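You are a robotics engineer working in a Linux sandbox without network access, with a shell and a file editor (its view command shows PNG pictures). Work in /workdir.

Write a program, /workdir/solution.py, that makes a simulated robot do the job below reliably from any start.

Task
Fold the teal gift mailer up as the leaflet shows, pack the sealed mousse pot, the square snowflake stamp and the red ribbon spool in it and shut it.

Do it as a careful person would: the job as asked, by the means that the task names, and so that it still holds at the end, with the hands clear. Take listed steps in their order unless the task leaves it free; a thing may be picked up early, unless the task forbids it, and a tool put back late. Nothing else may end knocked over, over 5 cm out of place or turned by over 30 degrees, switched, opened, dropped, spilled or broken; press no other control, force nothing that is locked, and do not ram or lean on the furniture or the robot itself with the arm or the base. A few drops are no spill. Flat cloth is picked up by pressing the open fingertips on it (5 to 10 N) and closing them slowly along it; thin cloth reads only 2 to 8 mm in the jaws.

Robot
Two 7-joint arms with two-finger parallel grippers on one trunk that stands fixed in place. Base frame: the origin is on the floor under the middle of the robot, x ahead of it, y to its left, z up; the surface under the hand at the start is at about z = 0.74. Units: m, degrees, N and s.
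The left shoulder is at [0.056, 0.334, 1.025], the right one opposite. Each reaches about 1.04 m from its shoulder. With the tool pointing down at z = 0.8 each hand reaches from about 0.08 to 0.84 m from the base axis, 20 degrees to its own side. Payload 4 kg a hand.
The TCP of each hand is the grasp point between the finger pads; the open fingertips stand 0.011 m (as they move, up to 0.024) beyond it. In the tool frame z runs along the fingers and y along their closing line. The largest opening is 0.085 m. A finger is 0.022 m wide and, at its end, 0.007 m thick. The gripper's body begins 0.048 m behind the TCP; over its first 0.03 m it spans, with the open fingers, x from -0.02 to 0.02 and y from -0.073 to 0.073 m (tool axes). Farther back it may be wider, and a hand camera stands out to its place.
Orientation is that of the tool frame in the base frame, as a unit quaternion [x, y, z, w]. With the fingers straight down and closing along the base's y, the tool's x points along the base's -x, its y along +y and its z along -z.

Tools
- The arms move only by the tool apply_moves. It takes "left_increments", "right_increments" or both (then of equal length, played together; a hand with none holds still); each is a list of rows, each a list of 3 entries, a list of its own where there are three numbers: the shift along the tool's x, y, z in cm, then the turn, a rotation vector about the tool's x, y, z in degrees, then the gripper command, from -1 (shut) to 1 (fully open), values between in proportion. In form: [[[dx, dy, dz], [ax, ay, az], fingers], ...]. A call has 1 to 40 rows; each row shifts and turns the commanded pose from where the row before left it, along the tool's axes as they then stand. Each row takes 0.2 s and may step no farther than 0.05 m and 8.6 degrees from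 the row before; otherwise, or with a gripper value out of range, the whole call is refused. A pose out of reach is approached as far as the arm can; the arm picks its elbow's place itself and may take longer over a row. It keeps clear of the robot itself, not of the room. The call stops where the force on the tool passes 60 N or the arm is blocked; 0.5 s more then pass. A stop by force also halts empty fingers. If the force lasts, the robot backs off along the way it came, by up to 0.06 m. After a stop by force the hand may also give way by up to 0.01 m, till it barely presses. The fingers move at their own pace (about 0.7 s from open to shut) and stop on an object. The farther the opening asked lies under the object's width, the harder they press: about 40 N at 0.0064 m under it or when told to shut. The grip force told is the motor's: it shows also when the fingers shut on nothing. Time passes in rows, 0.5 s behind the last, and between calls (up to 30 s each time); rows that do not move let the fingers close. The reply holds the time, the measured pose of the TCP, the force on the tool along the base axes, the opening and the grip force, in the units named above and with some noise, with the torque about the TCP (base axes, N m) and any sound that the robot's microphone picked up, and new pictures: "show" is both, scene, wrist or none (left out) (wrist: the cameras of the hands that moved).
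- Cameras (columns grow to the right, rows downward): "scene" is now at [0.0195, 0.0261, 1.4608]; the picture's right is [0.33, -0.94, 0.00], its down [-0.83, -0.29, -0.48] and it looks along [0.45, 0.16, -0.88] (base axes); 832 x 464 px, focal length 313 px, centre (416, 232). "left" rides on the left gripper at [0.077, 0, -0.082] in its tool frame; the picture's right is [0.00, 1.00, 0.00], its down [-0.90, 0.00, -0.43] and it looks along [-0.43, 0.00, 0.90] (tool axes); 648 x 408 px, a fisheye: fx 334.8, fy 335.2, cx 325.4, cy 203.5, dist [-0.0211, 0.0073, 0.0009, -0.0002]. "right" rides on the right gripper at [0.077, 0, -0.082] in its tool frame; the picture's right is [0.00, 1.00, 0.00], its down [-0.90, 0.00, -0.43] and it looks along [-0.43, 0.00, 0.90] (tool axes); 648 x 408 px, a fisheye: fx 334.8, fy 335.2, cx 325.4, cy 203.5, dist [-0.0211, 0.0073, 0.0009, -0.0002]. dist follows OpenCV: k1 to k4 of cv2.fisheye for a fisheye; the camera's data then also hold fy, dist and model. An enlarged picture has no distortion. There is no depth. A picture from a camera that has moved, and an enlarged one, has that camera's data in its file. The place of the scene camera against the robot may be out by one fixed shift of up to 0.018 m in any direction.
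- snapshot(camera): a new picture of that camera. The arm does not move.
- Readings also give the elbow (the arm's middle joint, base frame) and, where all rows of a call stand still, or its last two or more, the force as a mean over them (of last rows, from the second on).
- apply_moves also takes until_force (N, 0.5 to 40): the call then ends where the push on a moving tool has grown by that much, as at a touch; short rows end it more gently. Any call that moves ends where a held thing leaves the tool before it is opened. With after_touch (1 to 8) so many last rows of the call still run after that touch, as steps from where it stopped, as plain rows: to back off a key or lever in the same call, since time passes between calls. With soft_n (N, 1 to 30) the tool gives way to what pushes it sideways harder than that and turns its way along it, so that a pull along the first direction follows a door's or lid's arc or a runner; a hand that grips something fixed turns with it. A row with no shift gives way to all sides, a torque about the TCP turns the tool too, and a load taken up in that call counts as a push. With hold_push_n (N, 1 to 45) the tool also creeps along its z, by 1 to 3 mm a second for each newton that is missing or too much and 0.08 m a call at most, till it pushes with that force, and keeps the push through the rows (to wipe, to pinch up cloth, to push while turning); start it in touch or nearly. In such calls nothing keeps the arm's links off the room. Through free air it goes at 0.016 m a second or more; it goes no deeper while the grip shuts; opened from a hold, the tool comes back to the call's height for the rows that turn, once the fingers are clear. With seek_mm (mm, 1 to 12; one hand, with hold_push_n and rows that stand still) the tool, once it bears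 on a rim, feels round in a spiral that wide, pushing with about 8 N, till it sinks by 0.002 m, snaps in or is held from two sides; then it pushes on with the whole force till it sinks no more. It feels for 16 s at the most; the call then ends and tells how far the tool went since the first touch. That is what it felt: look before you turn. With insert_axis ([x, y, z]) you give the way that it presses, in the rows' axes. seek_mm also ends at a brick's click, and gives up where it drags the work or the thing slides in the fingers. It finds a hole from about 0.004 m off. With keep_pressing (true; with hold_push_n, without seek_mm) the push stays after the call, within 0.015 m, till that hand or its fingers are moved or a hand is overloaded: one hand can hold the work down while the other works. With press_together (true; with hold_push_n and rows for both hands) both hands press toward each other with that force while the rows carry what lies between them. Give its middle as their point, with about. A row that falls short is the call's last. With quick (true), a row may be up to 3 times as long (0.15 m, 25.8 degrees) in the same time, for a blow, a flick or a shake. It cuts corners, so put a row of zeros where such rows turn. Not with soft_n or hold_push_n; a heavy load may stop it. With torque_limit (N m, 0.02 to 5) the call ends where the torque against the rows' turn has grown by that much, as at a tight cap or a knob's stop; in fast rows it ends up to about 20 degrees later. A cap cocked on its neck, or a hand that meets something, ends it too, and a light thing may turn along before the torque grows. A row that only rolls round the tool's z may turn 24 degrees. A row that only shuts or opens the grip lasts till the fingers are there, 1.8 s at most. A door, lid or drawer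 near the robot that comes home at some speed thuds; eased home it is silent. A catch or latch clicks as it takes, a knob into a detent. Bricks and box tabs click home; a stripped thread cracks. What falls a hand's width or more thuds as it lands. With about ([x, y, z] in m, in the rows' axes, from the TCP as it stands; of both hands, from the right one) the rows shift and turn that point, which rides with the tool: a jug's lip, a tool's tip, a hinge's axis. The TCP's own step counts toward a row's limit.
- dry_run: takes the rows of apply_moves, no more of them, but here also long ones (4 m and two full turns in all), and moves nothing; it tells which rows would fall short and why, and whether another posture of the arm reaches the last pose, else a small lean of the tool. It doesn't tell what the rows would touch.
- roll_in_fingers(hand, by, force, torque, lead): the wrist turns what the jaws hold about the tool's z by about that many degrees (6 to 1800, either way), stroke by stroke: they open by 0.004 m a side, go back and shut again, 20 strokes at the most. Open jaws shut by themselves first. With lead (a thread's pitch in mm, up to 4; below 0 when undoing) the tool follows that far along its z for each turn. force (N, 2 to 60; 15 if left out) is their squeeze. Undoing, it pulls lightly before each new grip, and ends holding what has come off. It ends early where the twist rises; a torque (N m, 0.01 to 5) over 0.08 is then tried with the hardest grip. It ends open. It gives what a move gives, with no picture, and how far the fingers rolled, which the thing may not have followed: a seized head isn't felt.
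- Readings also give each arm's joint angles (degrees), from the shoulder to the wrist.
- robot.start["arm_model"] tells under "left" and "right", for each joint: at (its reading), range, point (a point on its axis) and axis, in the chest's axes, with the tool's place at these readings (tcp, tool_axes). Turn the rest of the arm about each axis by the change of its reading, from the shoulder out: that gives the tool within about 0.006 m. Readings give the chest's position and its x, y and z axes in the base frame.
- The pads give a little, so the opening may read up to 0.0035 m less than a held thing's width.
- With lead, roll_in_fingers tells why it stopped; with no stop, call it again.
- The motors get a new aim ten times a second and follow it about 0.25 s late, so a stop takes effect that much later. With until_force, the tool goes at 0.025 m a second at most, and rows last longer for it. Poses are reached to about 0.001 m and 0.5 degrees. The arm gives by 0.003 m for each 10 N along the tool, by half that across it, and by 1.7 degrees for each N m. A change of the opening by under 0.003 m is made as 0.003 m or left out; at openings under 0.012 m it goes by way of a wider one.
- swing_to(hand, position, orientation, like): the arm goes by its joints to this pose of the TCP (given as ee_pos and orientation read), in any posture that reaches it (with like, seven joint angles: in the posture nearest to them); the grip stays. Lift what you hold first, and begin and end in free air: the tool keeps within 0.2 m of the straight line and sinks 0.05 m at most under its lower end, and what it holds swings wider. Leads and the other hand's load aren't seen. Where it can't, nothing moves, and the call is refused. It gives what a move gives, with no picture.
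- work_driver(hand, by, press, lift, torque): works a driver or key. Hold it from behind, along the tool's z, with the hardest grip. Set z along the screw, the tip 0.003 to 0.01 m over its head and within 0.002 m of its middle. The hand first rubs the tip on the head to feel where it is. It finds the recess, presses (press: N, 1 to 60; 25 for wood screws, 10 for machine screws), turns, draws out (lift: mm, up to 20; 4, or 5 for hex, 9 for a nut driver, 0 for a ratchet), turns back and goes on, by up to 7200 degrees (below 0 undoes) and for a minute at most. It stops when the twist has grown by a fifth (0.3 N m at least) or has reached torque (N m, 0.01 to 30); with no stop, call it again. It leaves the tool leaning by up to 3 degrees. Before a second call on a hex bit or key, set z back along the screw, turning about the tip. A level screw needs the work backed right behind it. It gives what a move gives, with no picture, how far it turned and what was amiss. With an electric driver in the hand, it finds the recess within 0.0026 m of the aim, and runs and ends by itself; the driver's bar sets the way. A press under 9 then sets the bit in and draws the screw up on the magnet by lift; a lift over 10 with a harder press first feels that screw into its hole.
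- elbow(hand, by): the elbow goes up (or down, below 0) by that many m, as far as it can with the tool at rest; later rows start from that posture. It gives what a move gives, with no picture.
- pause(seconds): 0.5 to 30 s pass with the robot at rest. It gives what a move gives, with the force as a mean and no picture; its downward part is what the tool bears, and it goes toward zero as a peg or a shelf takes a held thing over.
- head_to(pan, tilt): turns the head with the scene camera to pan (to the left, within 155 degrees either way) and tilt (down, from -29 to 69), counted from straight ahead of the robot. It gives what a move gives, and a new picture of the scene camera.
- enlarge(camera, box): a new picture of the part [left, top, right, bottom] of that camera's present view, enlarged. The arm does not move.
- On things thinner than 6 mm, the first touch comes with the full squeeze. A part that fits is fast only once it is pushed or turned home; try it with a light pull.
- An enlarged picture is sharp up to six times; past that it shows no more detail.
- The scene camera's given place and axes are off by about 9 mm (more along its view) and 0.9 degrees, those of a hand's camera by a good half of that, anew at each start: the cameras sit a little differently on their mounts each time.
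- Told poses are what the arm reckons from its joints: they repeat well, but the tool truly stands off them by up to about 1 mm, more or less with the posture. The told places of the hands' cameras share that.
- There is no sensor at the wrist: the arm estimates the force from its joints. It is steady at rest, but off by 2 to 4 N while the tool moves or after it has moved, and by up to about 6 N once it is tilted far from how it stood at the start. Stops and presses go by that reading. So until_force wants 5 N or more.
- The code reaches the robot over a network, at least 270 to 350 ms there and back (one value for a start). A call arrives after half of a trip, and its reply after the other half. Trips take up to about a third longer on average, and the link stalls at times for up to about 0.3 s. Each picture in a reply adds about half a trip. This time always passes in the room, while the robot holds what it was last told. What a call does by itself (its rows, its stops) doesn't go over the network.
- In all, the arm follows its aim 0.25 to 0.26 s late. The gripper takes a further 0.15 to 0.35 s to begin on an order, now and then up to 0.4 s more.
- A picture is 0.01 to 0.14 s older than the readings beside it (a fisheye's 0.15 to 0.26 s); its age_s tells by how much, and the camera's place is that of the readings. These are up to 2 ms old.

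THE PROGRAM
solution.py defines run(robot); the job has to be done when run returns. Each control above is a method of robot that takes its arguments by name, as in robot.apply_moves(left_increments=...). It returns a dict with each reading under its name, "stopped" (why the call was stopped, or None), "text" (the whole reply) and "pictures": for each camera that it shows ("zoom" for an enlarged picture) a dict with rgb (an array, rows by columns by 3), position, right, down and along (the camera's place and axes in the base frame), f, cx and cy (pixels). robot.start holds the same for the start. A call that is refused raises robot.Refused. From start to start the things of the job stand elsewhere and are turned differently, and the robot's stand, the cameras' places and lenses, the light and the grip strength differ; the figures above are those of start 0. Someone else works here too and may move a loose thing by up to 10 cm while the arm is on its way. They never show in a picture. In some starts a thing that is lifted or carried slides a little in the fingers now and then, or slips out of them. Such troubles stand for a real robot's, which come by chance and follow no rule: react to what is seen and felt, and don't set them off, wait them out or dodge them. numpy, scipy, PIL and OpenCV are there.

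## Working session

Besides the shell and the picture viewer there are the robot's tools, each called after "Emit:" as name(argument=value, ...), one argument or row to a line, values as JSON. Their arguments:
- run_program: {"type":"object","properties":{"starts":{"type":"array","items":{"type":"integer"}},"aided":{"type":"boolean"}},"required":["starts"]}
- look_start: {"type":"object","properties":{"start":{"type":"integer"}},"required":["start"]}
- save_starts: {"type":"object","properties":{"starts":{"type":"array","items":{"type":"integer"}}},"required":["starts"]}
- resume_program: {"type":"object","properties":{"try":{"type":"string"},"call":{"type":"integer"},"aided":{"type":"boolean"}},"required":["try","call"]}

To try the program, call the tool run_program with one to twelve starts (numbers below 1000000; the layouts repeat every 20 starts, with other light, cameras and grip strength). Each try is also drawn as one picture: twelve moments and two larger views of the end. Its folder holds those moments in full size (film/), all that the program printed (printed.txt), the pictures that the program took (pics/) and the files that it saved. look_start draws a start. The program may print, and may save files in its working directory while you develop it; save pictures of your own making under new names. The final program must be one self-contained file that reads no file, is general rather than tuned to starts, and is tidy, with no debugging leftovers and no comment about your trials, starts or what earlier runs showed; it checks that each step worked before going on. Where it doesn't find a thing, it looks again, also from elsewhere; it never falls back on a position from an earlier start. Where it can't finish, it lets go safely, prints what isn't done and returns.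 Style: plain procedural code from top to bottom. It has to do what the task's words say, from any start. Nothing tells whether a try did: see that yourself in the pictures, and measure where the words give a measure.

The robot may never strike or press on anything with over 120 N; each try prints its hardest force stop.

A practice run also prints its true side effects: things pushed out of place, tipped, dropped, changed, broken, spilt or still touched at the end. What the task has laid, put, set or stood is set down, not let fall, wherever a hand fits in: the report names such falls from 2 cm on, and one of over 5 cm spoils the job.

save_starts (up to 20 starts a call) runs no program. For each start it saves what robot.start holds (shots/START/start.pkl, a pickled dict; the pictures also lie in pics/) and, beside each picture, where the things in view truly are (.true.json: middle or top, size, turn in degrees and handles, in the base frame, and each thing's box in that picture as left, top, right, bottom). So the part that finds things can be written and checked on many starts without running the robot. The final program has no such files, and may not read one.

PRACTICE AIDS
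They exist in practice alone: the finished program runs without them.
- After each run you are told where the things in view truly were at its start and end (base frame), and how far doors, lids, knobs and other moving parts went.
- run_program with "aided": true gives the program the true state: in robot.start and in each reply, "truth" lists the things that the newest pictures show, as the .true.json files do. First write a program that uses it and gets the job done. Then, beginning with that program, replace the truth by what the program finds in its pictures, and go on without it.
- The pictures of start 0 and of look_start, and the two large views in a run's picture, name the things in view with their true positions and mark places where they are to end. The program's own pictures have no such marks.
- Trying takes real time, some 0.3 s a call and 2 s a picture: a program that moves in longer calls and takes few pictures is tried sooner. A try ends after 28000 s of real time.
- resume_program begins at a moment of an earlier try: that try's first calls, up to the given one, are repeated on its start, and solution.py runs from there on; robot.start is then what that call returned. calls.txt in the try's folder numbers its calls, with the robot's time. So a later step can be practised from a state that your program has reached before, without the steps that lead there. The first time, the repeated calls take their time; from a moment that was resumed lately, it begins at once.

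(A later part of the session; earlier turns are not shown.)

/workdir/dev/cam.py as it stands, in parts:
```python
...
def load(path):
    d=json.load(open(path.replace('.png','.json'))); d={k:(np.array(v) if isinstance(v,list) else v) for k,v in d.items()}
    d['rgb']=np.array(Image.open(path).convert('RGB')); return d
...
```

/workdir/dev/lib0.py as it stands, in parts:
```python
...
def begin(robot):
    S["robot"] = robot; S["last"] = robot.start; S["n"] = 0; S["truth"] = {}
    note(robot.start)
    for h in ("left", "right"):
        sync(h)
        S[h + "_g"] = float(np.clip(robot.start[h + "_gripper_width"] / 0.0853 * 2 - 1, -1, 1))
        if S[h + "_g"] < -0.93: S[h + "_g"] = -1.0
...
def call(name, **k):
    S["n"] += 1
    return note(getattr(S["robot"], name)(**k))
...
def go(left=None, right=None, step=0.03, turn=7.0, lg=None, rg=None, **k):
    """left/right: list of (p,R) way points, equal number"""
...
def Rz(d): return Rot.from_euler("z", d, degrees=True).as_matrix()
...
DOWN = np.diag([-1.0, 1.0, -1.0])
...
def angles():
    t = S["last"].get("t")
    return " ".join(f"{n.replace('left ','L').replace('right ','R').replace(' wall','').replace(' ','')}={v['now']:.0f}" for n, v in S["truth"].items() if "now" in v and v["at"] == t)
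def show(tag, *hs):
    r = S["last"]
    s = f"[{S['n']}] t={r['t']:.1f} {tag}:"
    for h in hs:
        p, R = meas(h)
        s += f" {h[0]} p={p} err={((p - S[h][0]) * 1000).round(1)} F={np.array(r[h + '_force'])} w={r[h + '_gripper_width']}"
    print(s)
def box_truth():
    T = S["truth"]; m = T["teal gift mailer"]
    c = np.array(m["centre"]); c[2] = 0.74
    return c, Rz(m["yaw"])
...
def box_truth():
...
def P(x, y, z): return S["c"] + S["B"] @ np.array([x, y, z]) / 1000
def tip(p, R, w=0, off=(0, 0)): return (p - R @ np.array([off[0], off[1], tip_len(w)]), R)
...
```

View /tmp/g.png

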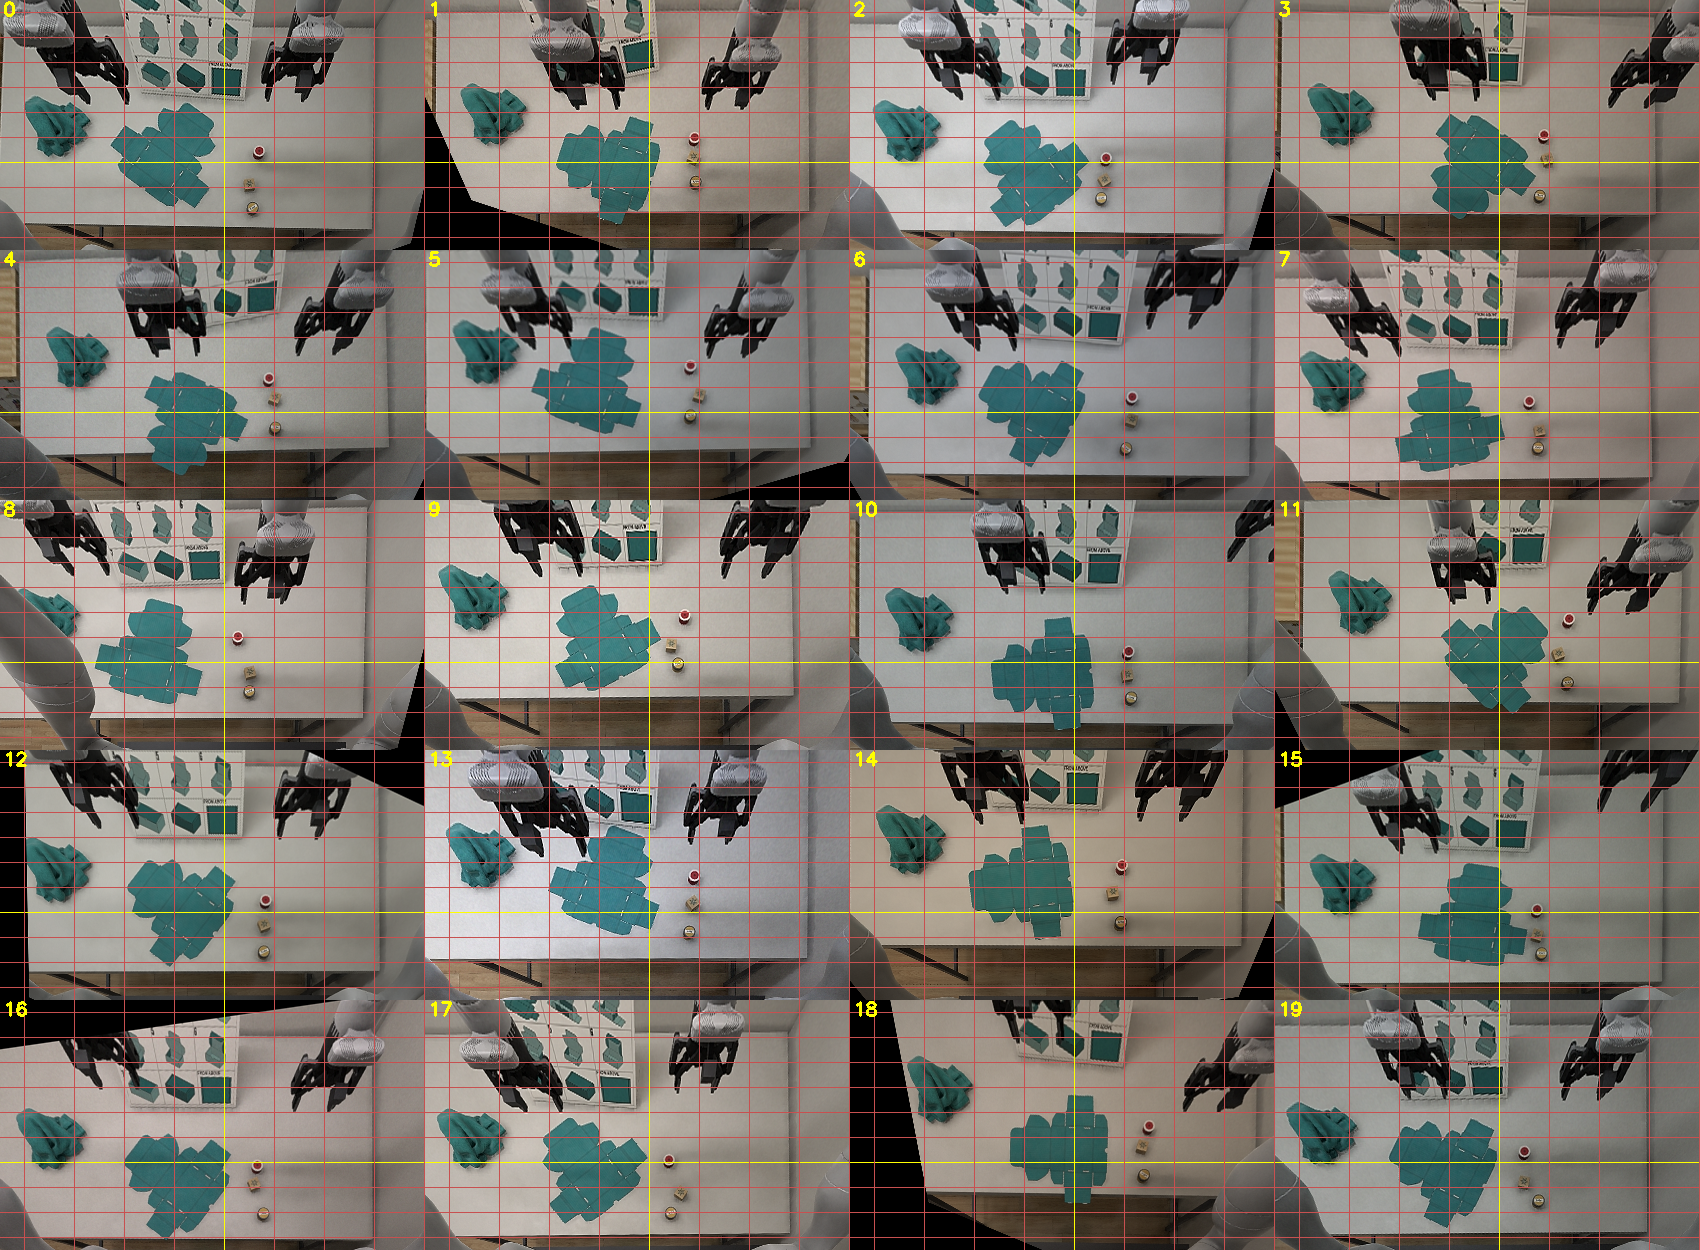

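```bash
cd /workdir; ls dev runs; cat dev/lib0.py; cat dev/e2.py; cat dev/mk.sh
```

```text
dev:
cam.py
e1.py
e2.py
e3.py
e4.py
e5.py
kin.py
lib0.py
mk.sh

runs:
002_start0
003_start7
004_start7
005_start7
006_start7
007_start7
008_start7
009_start7
010_start7
011_start7
012_start7
013_start7
014_start7
015_start7
import numpy as np, pickle, time
from scipy.spatial.transform import Rotation as Rot
np.set_printoptions(precision=4, suppress=True, linewidth=160)
S = {}
def begin(robot):
    S["robot"] = robot; S["last"] = robot.start; S["n"] = 0; S["truth"] = {}
    note(robot.start)
    for h in ("left", "right"):
        sync(h)
        S[h + "_g"] = float(np.clip(robot.start[h + "_gripper_width"] / 0.0853 * 2 - 1, -1, 1))
        if S[h + "_g"] < -0.93: S[h + "_g"] = -1.0
def note(r):
    if "left_ee_pos" in r: S["last"] = r
    for t in r.get("truth", []) or []:
        S["truth"][t["name"].replace("teal gift mailer ", "")] = dict(t, at=r.get("t"))
    return r
def meas(h):
    r = S["last"]
    return np.array(r[h + "_ee_pos"]), Rot.from_quat(r[h + "_orientation"]).as_matrix()
def sync(h):
    S[h] = meas(h)
def call(name, **k):
    S["n"] += 1
    return note(getattr(S["robot"], name)(**k))
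def interp(a, b, n):
    rv = Rot.from_matrix(a[1].T @ b[1]).as_rotvec()
    return [(a[0] + (b[0] - a[0]) * i / n, a[1] @ Rot.from_rotvec(rv * i / n).as_matrix()) for i in range(1, n + 1)]
def nsteps(a, b, step, turn):
    return int(max(1, np.ceil(np.linalg.norm(b[0] - a[0]) / step), np.ceil(np.degrees(Rot.from_matrix(a[1].T @ b[1]).magnitude()) / turn)))
def rows_of(a, poses, g):
    out = []
    for i, b in enumerate(poses):
        out.append([(a[1].T @ (b[0] - a[0]) * 100).tolist(), np.degrees(Rot.from_matrix(a[1].T @ b[1]).as_rotvec()).tolist(), float(g[i] if np.ndim(g) else g)])
        a = b
    return out
def go(left=None, right=None, step=0.03, turn=7.0, lg=None, rg=None, **k):
    """left/right: list of (p,R) way points, equal number"""
    W = {h: ([w] if isinstance(w, tuple) else w) for h, w in (("left", left), ("right", right)) if w is not None}
    if lg is not None: S["left_g"] = lg
    if rg is not None: S["right_g"] = rg
    P = {h: [] for h in W}; cur = {h: S[h] for h in W}
    for i in range(len(next(iter(W.values())))):
        n = max(nsteps(cur[h], W[h][i], step, turn) for h in W)
        for h in W:
            P[h] += interp(cur[h], W[h][i], n); cur[h] = W[h][i]
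    N = len(next(iter(P.values())))
    for s in range(0, N, 40):
        a = {h + "_increments": rows_of(S[h], P[h][s:s + 40], S[h + "_g"]) for h in W}
        kk = dict(k)
        if s + 40 < N: kk.pop("show", None)
        r = call("apply_moves", **a, **kk)
        for h in W: S[h] = P[h][s:s + 40][-1]
        if r["stopped"]:
            print("  stopped:", r["stopped"][:70]) if "as was asked" not in r["stopped"] else None
            for h in W: sync(h)
            break
    return r
def Rz(d): return Rot.from_euler("z", d, degrees=True).as_matrix()
def Rx(d): return Rot.from_euler("x", d, degrees=True).as_matrix()
def Ry(d): return Rot.from_euler("y", d, degrees=True).as_matrix()
DOWN = np.diag([-1.0, 1.0, -1.0])
def tip_len(w):
    y = 0.037 - (0.0853 - w) / 2
    return 0.011 + np.sqrt(0.0575 ** 2 - y * y) - 0.044
def gcmd(w): return float(np.clip(w / 0.0853 * 2 - 1, -1, 1))
def angles():
    t = S["last"].get("t")
    return " ".join(f"{n.replace('left ','L').replace('right ','R').replace(' wall','').replace(' ','')}={v['now']:.0f}" for n, v in S["truth"].items() if "now" in v and v["at"] == t)
def show(tag, *hs):
    r = S["last"]
    s = f"[{S['n']}] t={r['t']:.1f} {tag}:"
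    for h in hs:
        p, R = meas(h)
        s += f" {h[0]} p={p} err={((p - S[h][0]) * 1000).round(1)} F={np.array(r[h + '_force'])} w={r[h + '_gripper_width']}"
    print(s)
def box_truth():
    T = S["truth"]; m = T["teal gift mailer"]
    c = np.array(m["centre"]); c[2] = 0.74
    return c, Rz(m["yaw"])
PIV = {"front wall": (0, -56.5), "back wall": (0, 56.5), "left outer wall": (-93.2, 0), "right outer wall": (93.2, 0)}
def box_truth():
    T = S["truth"]; m = T["teal gift mailer"]
    c = np.array(m["centre"][:2]); yaw = np.radians(m["yaw"])
    A, b = [[1, 0, 0], [0, 1, 0], [0, 0, 0.1]], [0, 0, 0]
    R = Rz(m["yaw"])[:2, :2]
    for n, l in PIV.items():
        if n in T and T[n]["at"] == m["at"]:
            v = R @ np.array(l) / 1000; e = np.array(T[n]["pivot"][:2]) - c - v
            A += [[1, 0, -v[1]], [0, 1, v[0]]]; b += list(e)
    d = np.linalg.lstsq(np.array(A), np.array(b), rcond=None)[0]
    S["c"], S["B"] = np.r_[c + d[:2], 0.74], Rz(np.degrees(yaw + d[2]))
    return S["c"], S["B"]
def P(x, y, z): return S["c"] + S["B"] @ np.array([x, y, z]) / 1000
def tip(p, R, w=0, off=(0, 0)): return (p - R @ np.array([off[0], off[1], tip_len(w)]), R)
def where(h, w=0, off=(0, 0)): m = meas(h); return (S["B"].T @ (m[0] + m[1] @ np.array([off[0], off[1], tip_len(w)]) - S["c"]) * 1000).round(1)
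def force(h): return (S["B"].T @ S["last"][h + "_force"]).round(1)
def ang(n): t = S["truth"].get(n); return t["now"] if t and t["at"] == S["last"]["t"] else None
W = 0.0853
def run(robot):
    begin(robot)
    c, B = box_truth()
    def P(x, y, z): return c + B @ np.array([x, y, z]) / 1000
    def tip(p, R, w=0, off=(0, 0)): return (p - R @ np.array([off[0], off[1], tip_len(w)]), R)
    def where(h, w, off): m = meas(h); return B.T @ (m[0] + m[1] @ np.array([off[0], off[1], tip_len(w)]) - c) * 1000
    def fr(): return S["truth"]["front wall"]["now"]
    RL = B @ Rx(-25) @ Rz(90) @ DOWN     # leans to the back
    W = 0.0853
    go(left=tip(P(10, -5, 80), RL, W), right=tip(P(50, -135, 60), B @ DOWN), lg=1, rg=-1)
    r = go(left=tip(P(10, -5, 15), RL, W), show="scene")
    r = go(left=tip(P(10, -5, -6), RL, W), step=0.002); show("hold", "left")
    def arc(a, rad, R):
        t = np.radians(a)
        return tip(P(30, -56.5 - rad * np.cos(t), 0.5 + rad * np.sin(t)), R, w, off)
    for name, RR, w, off, over in (("narrow", B @ Rx(-2) @ Rz(90) @ DOWN, 0, (-0.011, 0), 14), ("narrow", B @ Rx(-2) @ Rz(90) @ DOWN, 0, (-0.011, 0), 20)):
        print(name, over)
        go(right=tip(P(30, -122, 30), RR, w, off), rg=gcmd(w))
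        go(right=tip(P(30, -122, 8), RR, w, off))
        go(right=tip(P(30, -122, -1), RR, w, off), step=0.002)
        r = go(left=tip(P(10, -5 - over * 0.6, -6), RL, W), right=tip(P(30, -115 + over, -1), RR, w, off), step=0.002); print(" in", where("right", w, off).round(1), (B.T @ r["right_force"]).round(1), fr())
        for a in (4, 8, 12, 16, 20, 25, 30, 40):
            r = go(right=arc(a, 58.5 - over * (1 - a / 200), RR), step=0.003); print(" a", a, where("right", w, off).round(1), (B.T @ r["right_force"]).round(1), fr())
            if a >= 9 and fr() < 3: break
        if fr() > 20: break
    else: return
    r = go(left=tip(P(10, -5, -6), RL, W), right=arc(40, 68, RR)); r = go(right=[arc(10, 68, RR)]); print("let go", fr())
    call("pause", seconds=5); print(fr())
    RR, w, off = B @ Rx(25) @ Rz(90) @ DOWN, 0, (-0.011, 0)
    go(right=[arc(10, 70, RR)], rg=-1)
    go(right=[arc(10, 45, RR)], step=0.01)
    last = 20
    for top in (70, 90, 110, 130):
        out = []
        for a in list(range(last, top, 20)) + [top]:
            r = go(right=[arc(a - 10, 45, RR), arc(a, 45, RR)], step=0.006); out.append((a, (B.T @ r["right_force"])[1:].round(1).tolist(), fr()))
        last = top - 40
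        r = go(right=[arc(b, 45, RR) for b in range(top - 10, 19, -10)], step=0.01); print(out, "let go", fr(), end=" ")
        for s in (3, 20):
            call("pause", seconds=s); print("wait", s, fr(), end=" ")
        print()
    call("snapshot", camera="scene")
#!/bin/bash
cd /workdir/dev; cat "$@" > ../solution.py; python3 -m py_compile ../solution.py
```

View /workdir/start0/pics/000_scene.png

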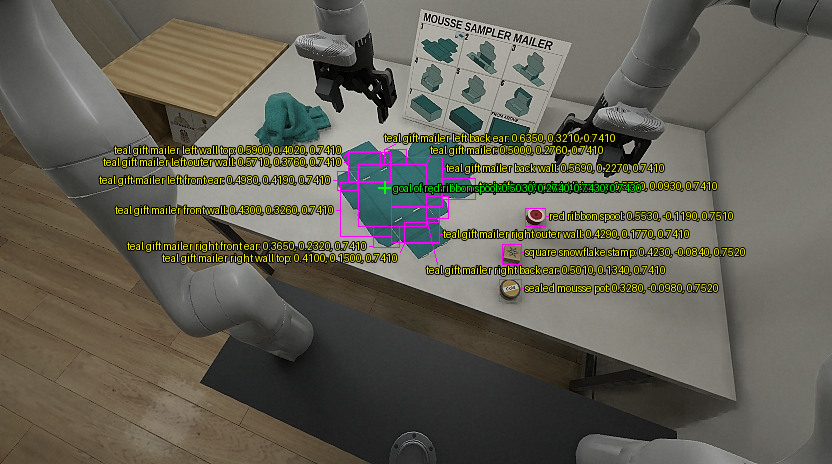

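```bash
cd /workdir; cat dev/e5.py; cat dev/kin.py; cat dev/cam.py; ls runs/002_start0/pics runs/003_start7/pics; ls *.png dev/*.png /tmp/*.png 2>/dev/null; python3 -c "import mujoco; print(mujoco.__version__)"; python3 -c "import numba" ; which gcc g++ cc
```

```text
def run(robot):
    begin(robot); t0 = time.time()
    c, B = box_truth()
    RL = B @ Rx(-25) @ Rz(90) @ DOWN
    go(left=[tip(P(10, -10, 30), RL, W)]); go(left=[tip(P(10, -10, 30), RL, W), tip(P(0, 50, 30), RL, W), tip(P(0, 50, 10), RL, W)])
    go(left=tip(P(0, 50, 0), RL, W), step=0.003)
    RR, off = B @ Rx(10) @ Rz(90) @ DOWN, (-0.011, 0)
    def arc(a, rad=44):
        t = np.radians(a); o = 1.5 if a < 120 else 1.5 + 0
        return tip(P(30, -56.5 - rad * np.cos(t) - o * np.sin(t), 1.25 + rad * np.sin(t) - o * np.cos(t)), RR, 0, off)
    go(right=arc(50), step=0.01)
    for top, dwell in ((145, 0), (145, 0), (145, 5), (145, 10), (145, 15), (145, 30), (145, 60), (145, 120), (145, 240), (150, 30), (155, 30)):
        r = go(right=[arc(b) for b in list(range(60, top, 10)) + [top]], step=0.01)
        s = f"{top} {ang('front wall')} {force('right')} {where('right', 0, off)}"
        if dwell: [call("pause", seconds=min(30, dwell)) for _ in range(max(1, dwell // 30))]; s += f" dwell {ang('front wall')} {force('right')}"
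        r = go(right=[arc(b) for b in range(top - 10, 49, -10)], step=0.01); s += f" let go {ang('front wall')}"
        call("pause", seconds=5); print(dwell, s, ang("front wall"), ang("right front ear"), time.time() - t0)
    call("snapshot", camera="scene")
import numpy as np, pickle
from scipy.spatial.transform import Rotation as Rot
from scipy.optimize import least_squares
MODEL = pickle.load(open('/workdir/shots/0/start.pkl','rb'))['arm_model']
CHEST = np.array([0,0,1.0248])
def rotm(a,t):
    K=np.array([[0,-a[2],a[1]],[a[2],0,-a[0]],[-a[1],a[0],0]]); return np.eye(3)+np.sin(t)*K+(1-np.cos(t))*K@K
def fk(h,q,full=False):
    m=MODEL[h]; R=np.eye(3); t=CHEST.copy(); pts=[]; axs=[]
    for i in range(7):
        a=np.array(m['axis'][i]); a=a/np.linalg.norm(a); p=np.array(m['point'][i])
        pts.append(R@p+t); axs.append(R@a)
        Ri=rotm(a,np.radians(q[i]-m['at'][i])); t=t+R@(p-Ri@p); R=R@Ri
    P=R@np.array(m['tcp'])+t; T=R@np.array(m['tool_axes']).T
    return (P,T,np.array(pts),np.array(axs)) if full else (P,T)
LO=np.array([-175,-126,-175,2,-175,-117,-175.]); HI=np.array([175,126,175,145,175,117,175.])
def ik(h,p,R,q0,iters=60):
    q=np.array(q0,float)
    for it in range(iters):
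        P,T,pts,axs=fk(h,q,True)
        e=np.r_[p-P,0.3*Rot.from_matrix(R@T.T).as_rotvec()]
        J=np.r_[np.cross(axs,P-pts).T,0.3*axs.T]
        dq=J.T@np.linalg.solve(J@J.T+1e-4*np.eye(6),e)
        q=np.clip(q+np.degrees(dq)*min(1,0.4/(np.abs(dq).max()+1e-9)),LO,HI)
        if np.linalg.norm(e)<1e-4: break
    return q,np.linalg.norm(e)
def margin(q): return np.min(np.minimum(q-LO,HI-q))
def best(h,p,R,n=40,seed=0):
    rng=np.random.default_rng(seed); out=[]
    for i in range(n):
        q0=np.array([rng.uniform(-90,60),rng.uniform(10,90),rng.uniform(-120,60),rng.uniform(40,110),rng.uniform(-90,90),rng.uniform(20,100),rng.uniform(-170,170)])
        q,e=ik(h,p,R,q0)
        if e<1e-3:
            el=fk(h,q,True)[2][3]; out.append((margin(q),q,el))
    return out
if __name__=='__main__':
    np.set_printoptions(precision=3,suppress=True)
    print(fk('left',[-25.0, 114.9, -156.1, 112.9, 83.9, 117.2, 175.5],True)[::2])
    print(fk('right',[-12.5, 65.8, -95.5, 95.3, 65.3, 92.7, 175.1]))
    for h in ('left','right'): print(fk(h,np.zeros(7),True))
import json, numpy as np, cv2
from PIL import Image
def load(path):
    d=json.load(open(path.replace('.png','.json'))); d={k:(np.array(v) if isinstance(v,list) else v) for k,v in d.items()}
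    d['rgb']=np.array(Image.open(path).convert('RGB')); return d
def project(c,P):
    q=np.asarray(P,float)-c['position']; x=q@c['right']; y=q@c['down']; z=q@c['along']
    if c.get('model')=='fisheye':
        r=np.hypot(x,y)+1e-12; t=np.arctan2(r,z); k=c['dist']; td=t*(1+k[0]*t**2+k[1]*t**4+k[2]*t**6+k[3]*t**8)
        return np.stack([c['cx']+c['f']*td*x/r, c['cy']+c['fy']*td*y/r],-1)
    return np.stack([c['cx']+c['f']*x/z, c['cy']+c['f']*y/z],-1)
def rect(c,o,B,xr,yr,res,z=0.0):
    xs=np.arange(xr[0],xr[1],res); ys=np.arange(yr[1],yr[0],-res)
    X,Y=np.meshgrid(xs,ys); P=o+np.stack([X,Y,np.full_like(X,z)],-1)@B.T
    uv=project(c,P).astype(np.float32)-0.5
    return cv2.remap(c['rgb'],uv[...,0],uv[...,1],cv2.INTER_CUBIC)
runs/002_start0/pics:
000_left.json
000_left.png
000_right.json
000_right.png
000_scene.json
000_scene.png
001_zoom.json
001_zoom.png
002_zoom.json
002_zoom.png
003_zoom.json
003_zoom.png
004_zoom.json
004_zoom.png
005_zoom.json
005_zoom.png
006_zoom.json
006_zoom.png

runs/003_start7/pics:
000_left.json
000_left.png
000_right.json
000_right.png
000_scene.json
000_scene.png
001_left.json
001_left.png
002_zoom.json
002_zoom.png
003_zoom.json
003_zoom.png
004_zoom.json
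004_zoom.png
005_zoom.json
005_zoom.png
006_left.json
006_left.png
006_right.json
006_right.png
006_scene.json
006_scene.png
007_zoom.json
007_zoom.png
010_zoom.json
010_zoom.png
013_zoom.json
013_zoom.png
/tmp/blank.png
/tmp/g.png
/tmp/sheet0.png
/tmp/sheet1.png
3.10.0Traceback (most recent call last):
  File "<string>", line 1, in <module>
    import numba
ModuleNotFoundError: No module named 'numba'
which: no gcc in (/usr/local/sbin:/usr/local/bin:/usr/sbin:/usr/bin:/sbin:/bin)
which: no g++ in (/usr/local/sbin:/usr/local/bin:/usr/sbin:/usr/bin:/sbin:/bin)
which: no cc in (/usr/local/sbin:/usr/local/bin:/usr/sbin:/usr/bin:/sbin:/bin)
```

```bash
cd /workdir; python3 -c "
from PIL import Image
import glob
fs=sorted(glob.glob('runs/002_start0/pics/00*_zoom.png'))+sorted(glob.glob('runs/003_start7/pics/0*_zoom.png'))
im=Image.new('RGB',(4*416,4*240))
for i,f in enumerate(fs):
    a=Image.open(f); a.thumbnail((416,240)); im.paste(a,((i%4)*416,(i//4)*240))
im.save('/tmp/z.png'); print(fs)"
```

```text
['runs/002_start0/pics/001_zoom.png', 'runs/002_start0/pics/002_zoom.png', 'runs/002_start0/pics/003_zoom.png', 'runs/002_start0/pics/004_zoom.png', 'runs/002_start0/pics/005_zoom.png', 'runs/002_start0/pics/006_zoom.png', 'runs/003_start7/pics/002_zoom.png', 'runs/003_start7/pics/003_zoom.png', 'runs/003_start7/pics/004_zoom.png', 'runs/003_start7/pics/005_zoom.png', 'runs/003_start7/pics/007_zoom.png', 'runs/003_start7/pics/010_zoom.png', 'runs/003_start7/pics/013_zoom.png']
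```

View /tmp/z.png

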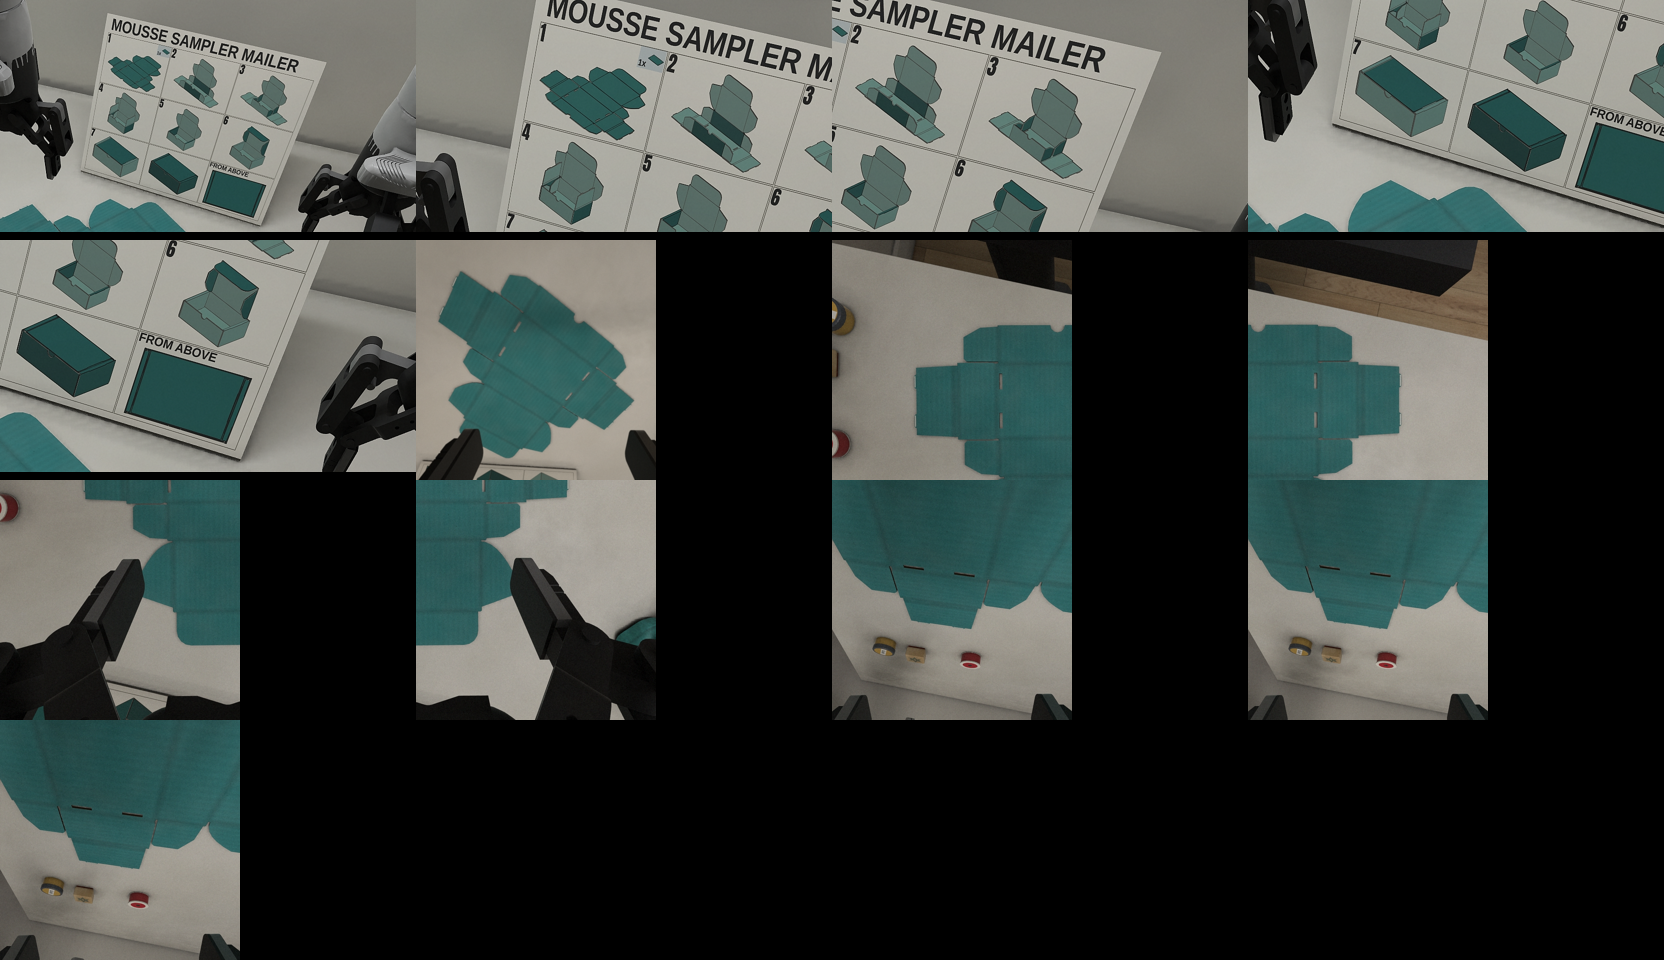

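View /tmp/blank.png

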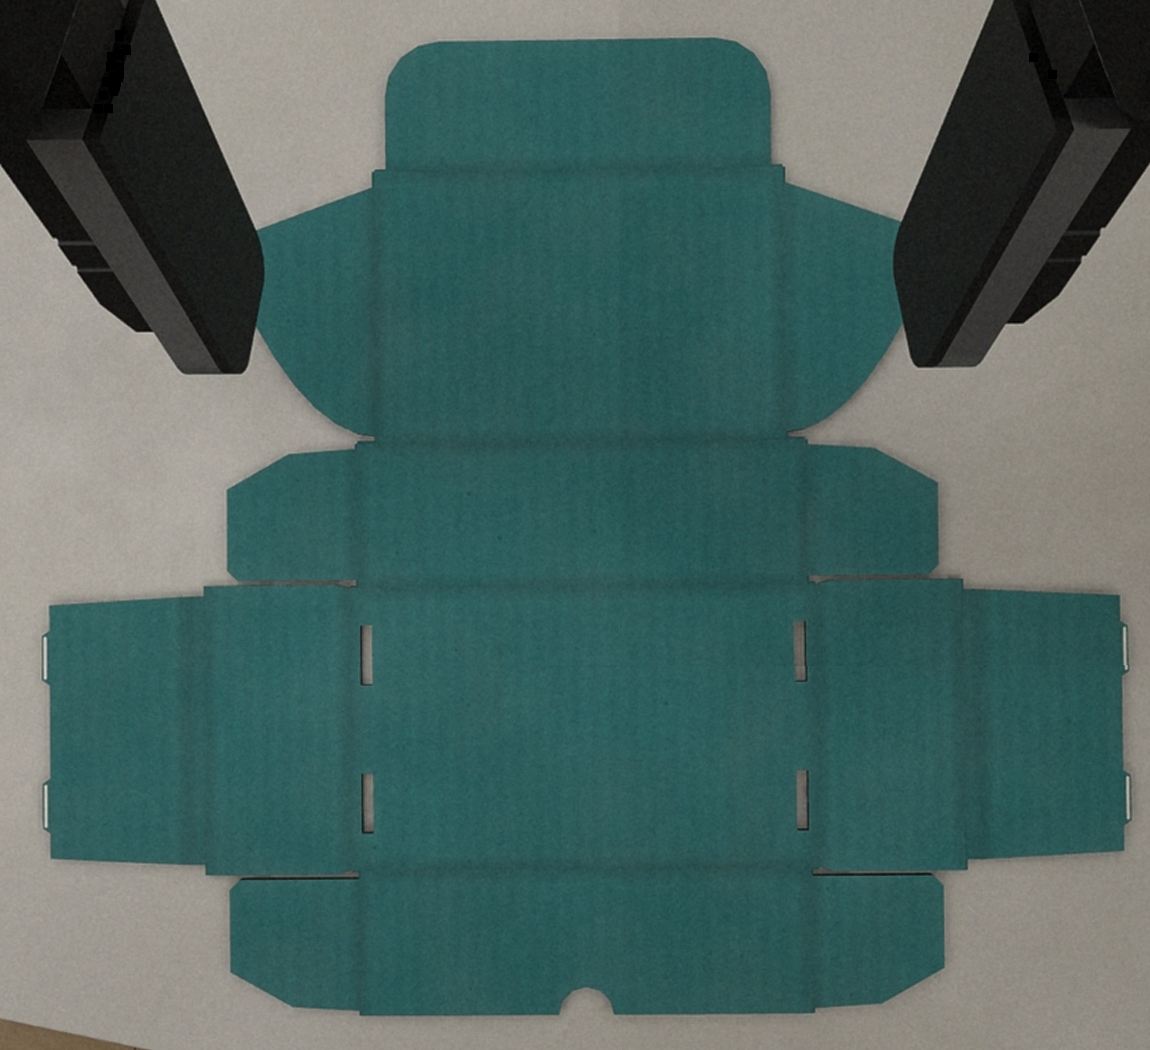

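```bash
cd /workdir; python3 -c "
import json,glob
for s in range(20):
    f=glob.glob(f'shots/{s}/**/*scene.true.json',recursive=True)[0]
    T=json.load(open(f))
    if isinstance(T,dict): T=T.get('things',T)
    d={t['name']:t for t in T}
    m=d['teal gift mailer']
    print(s,m['centre'][:2],m['yaw'],[ (d[k]['centre'][:2],d[k].get('yaw')) for k in ('sealed mousse pot','square snowflake stamp','red ribbon spool') if k in d])
print(m); print(d['teal gift mailer front wall']); print(d['sealed mousse pot'])
"
```

```text
0 [0.5, 0.276] -126.0 [([0.328, -0.098], -55.0), ([0.423, -0.084], -82.0), ([0.553, -0.119], -76.0)]
1 [0.477, 0.113] -18.0 [([0.419, -0.167], -86.0), ([0.518, -0.159], -117.0), ([0.594, -0.163], -84.0)]
2 [0.398, 0.166] -51.0 [([0.337, -0.079], -86.0), ([0.409, -0.092], -59.0), ([0.493, -0.096], -105.0)]
3 [0.549, 0.065] 54.0 [([0.375, -0.148], -101.0), ([0.524, -0.18], -70.0), ([0.617, -0.166], -97.0)]
4 [0.537, 0.106] 63.0 [([0.439, -0.212], -96.0), ([0.561, -0.214], -113.0), ([0.638, -0.191], -104.0)]
5 [0.573, 0.252] -111.0 [([0.481, -0.153], -77.0), ([0.564, -0.19], -109.0), ([0.675, -0.157], -127.0)]
6 [0.499, 0.122] -29.0 [([0.356, -0.19], -126.0), ([0.468, -0.211], -108.0), ([0.553, -0.211], -121.0)]
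7 [0.424, 0.186] -78.0 [([0.374, -0.161], -96.0), ([0.442, -0.169], -80.0), ([0.557, -0.13], -77.0)]
8 [0.453, 0.334] -105.0 [([0.356, -0.072], -73.0), ([0.431, -0.074], -76.0), ([0.567, -0.025], -61.0)]
9 [0.539, 0.168] -63.0 [([0.478, -0.111], -73.0), ([0.556, -0.085], -96.0), ([0.67, -0.139], -89.0)]
10 [0.451, 0.038] 6.0 [([0.349, -0.223], -107.0), ([0.437, -0.209], -82.0), ([0.523, -0.212], -90.0)]
11 [0.501, 0.08] -137.0 [([0.426, -0.239], -80.0), ([0.538, -0.203], -69.0), ([0.67, -0.24], -97.0)]
12 [0.478, 0.118] -38.0 [([0.327, -0.16], -65.0), ([0.433, -0.162], -69.0), ([0.527, -0.169], -114.0)]
13 [0.546, 0.172] -111.0 [([0.402, -0.159], -93.0), ([0.515, -0.174], -53.0), ([0.616, -0.179], -95.0)]
14 [0.602, 0.146] 7.0 [([0.437, -0.157], -85.0), ([0.551, -0.127], -81.0), ([0.651, -0.16], -94.0)]
15 [0.403, 0.125] -99.0 [([0.315, -0.146], -93.0), ([0.387, -0.13], -108.0), ([0.484, -0.128], -106.0)]
16 [0.406, 0.155] -37.0 [([0.303, -0.138], -86.0), ([0.42, -0.102], -69.0), ([0.49, -0.114], -101.0)]
17 [0.428, 0.195] -52.0 [([0.288, -0.094], -78.0), ([0.369, -0.135], -126.0), ([0.497, -0.089], -79.0)]
18 [0.537, -0.012] -1.0 [([0.427, -0.268], -122.0), ([0.543, -0.261], -104.0), ([0.619, -0.286], -92.0)]
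19 [0.446, 0.167] -26.0 [([0.327, -0.142], -91.0), ([0.4, -0.086], -102.0), ([0.516, -0.089], -114.0)]
{'name': 'teal gift mailer', 'centre': [0.446, 0.167, 0.741], 'size': [0.186, 0.113, 0.003], 'yaw': -26.0, 'tilt': 0, 'foot_top_z': [0.74, 0.743], 'box': [357, 186, 425, 247]}
{'name': 'teal gift mailer front wall', 'centre': [0.408, 0.091, 0.741], 'moves': 'turns', 'axis': [-0.9, 0.44, 0.0], 'pivot': [0.421, 0.117, 0.741], 'now': 0.0, 'shut_open': [90.0, 0.0], 'box': [388, 204, 440, 258]}
{'name': 'sealed mousse pot', 'centre': [0.327, -0.142, 0.752], 'size': [0.046, 0.046, 0.025], 'yaw': -91.0, 'tilt': 0, 'foot_top_z': [0.74, 0.765], 'box': [486, 256, 505, 275]}
```

```bash
cd /workdir/dev; cat > e6.py <<'EOF'
def yaw_of(B): return np.degrees(np.arctan2(B[1, 0], B[0, 0]))
def run(robot):
    begin(robot)
    for name, at, gy, depth, dyaw, shift in (("outer", (-122, 0), 90, -1, -25, (0, 0.05)), ("base", (0, 0), 90, -1, -20, (0, 0.02)), ("inner", (-185, 0), 90, -1, -15, (0, 0)), ("outer", (-122, 0), 90, 1, -12, (0, 0.02))):
        c, B = box_truth()
        R = B @ Rz(gy) @ DOWN
        go(left=tip(P(*at, 50), R, W), lg=1)
        go(left=tip(P(*at, 8), R, W))
        go(left=tip(P(*at, depth), R, W), step=0.003); show(name, "left")
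        way = []
        for k in np.linspace(0, 1, 9)[1:]:
            Bk = Rz(dyaw * k) @ B; ck = c + np.r_[shift, 0] * k
            way.append(tip(ck + Bk @ np.r_[at, depth] / 1000, Bk @ Rz(gy) @ DOWN, W))
        go(left=way, step=0.02, turn=5); show("moved", "left")
        p, Rn = way[-1]
        for i in range(2): go(left=(p + [0, 0, 0.05], Rn))
        c2, B2 = box_truth()
        print(name, "err", ((c2 - ck) * 1000).round(1), yaw_of(B2) - yaw_of(Bk), angles())
    call("snapshot", camera="scene")
EOF
./mk.sh lib0.py e6.py
```

```text
(no output)
```

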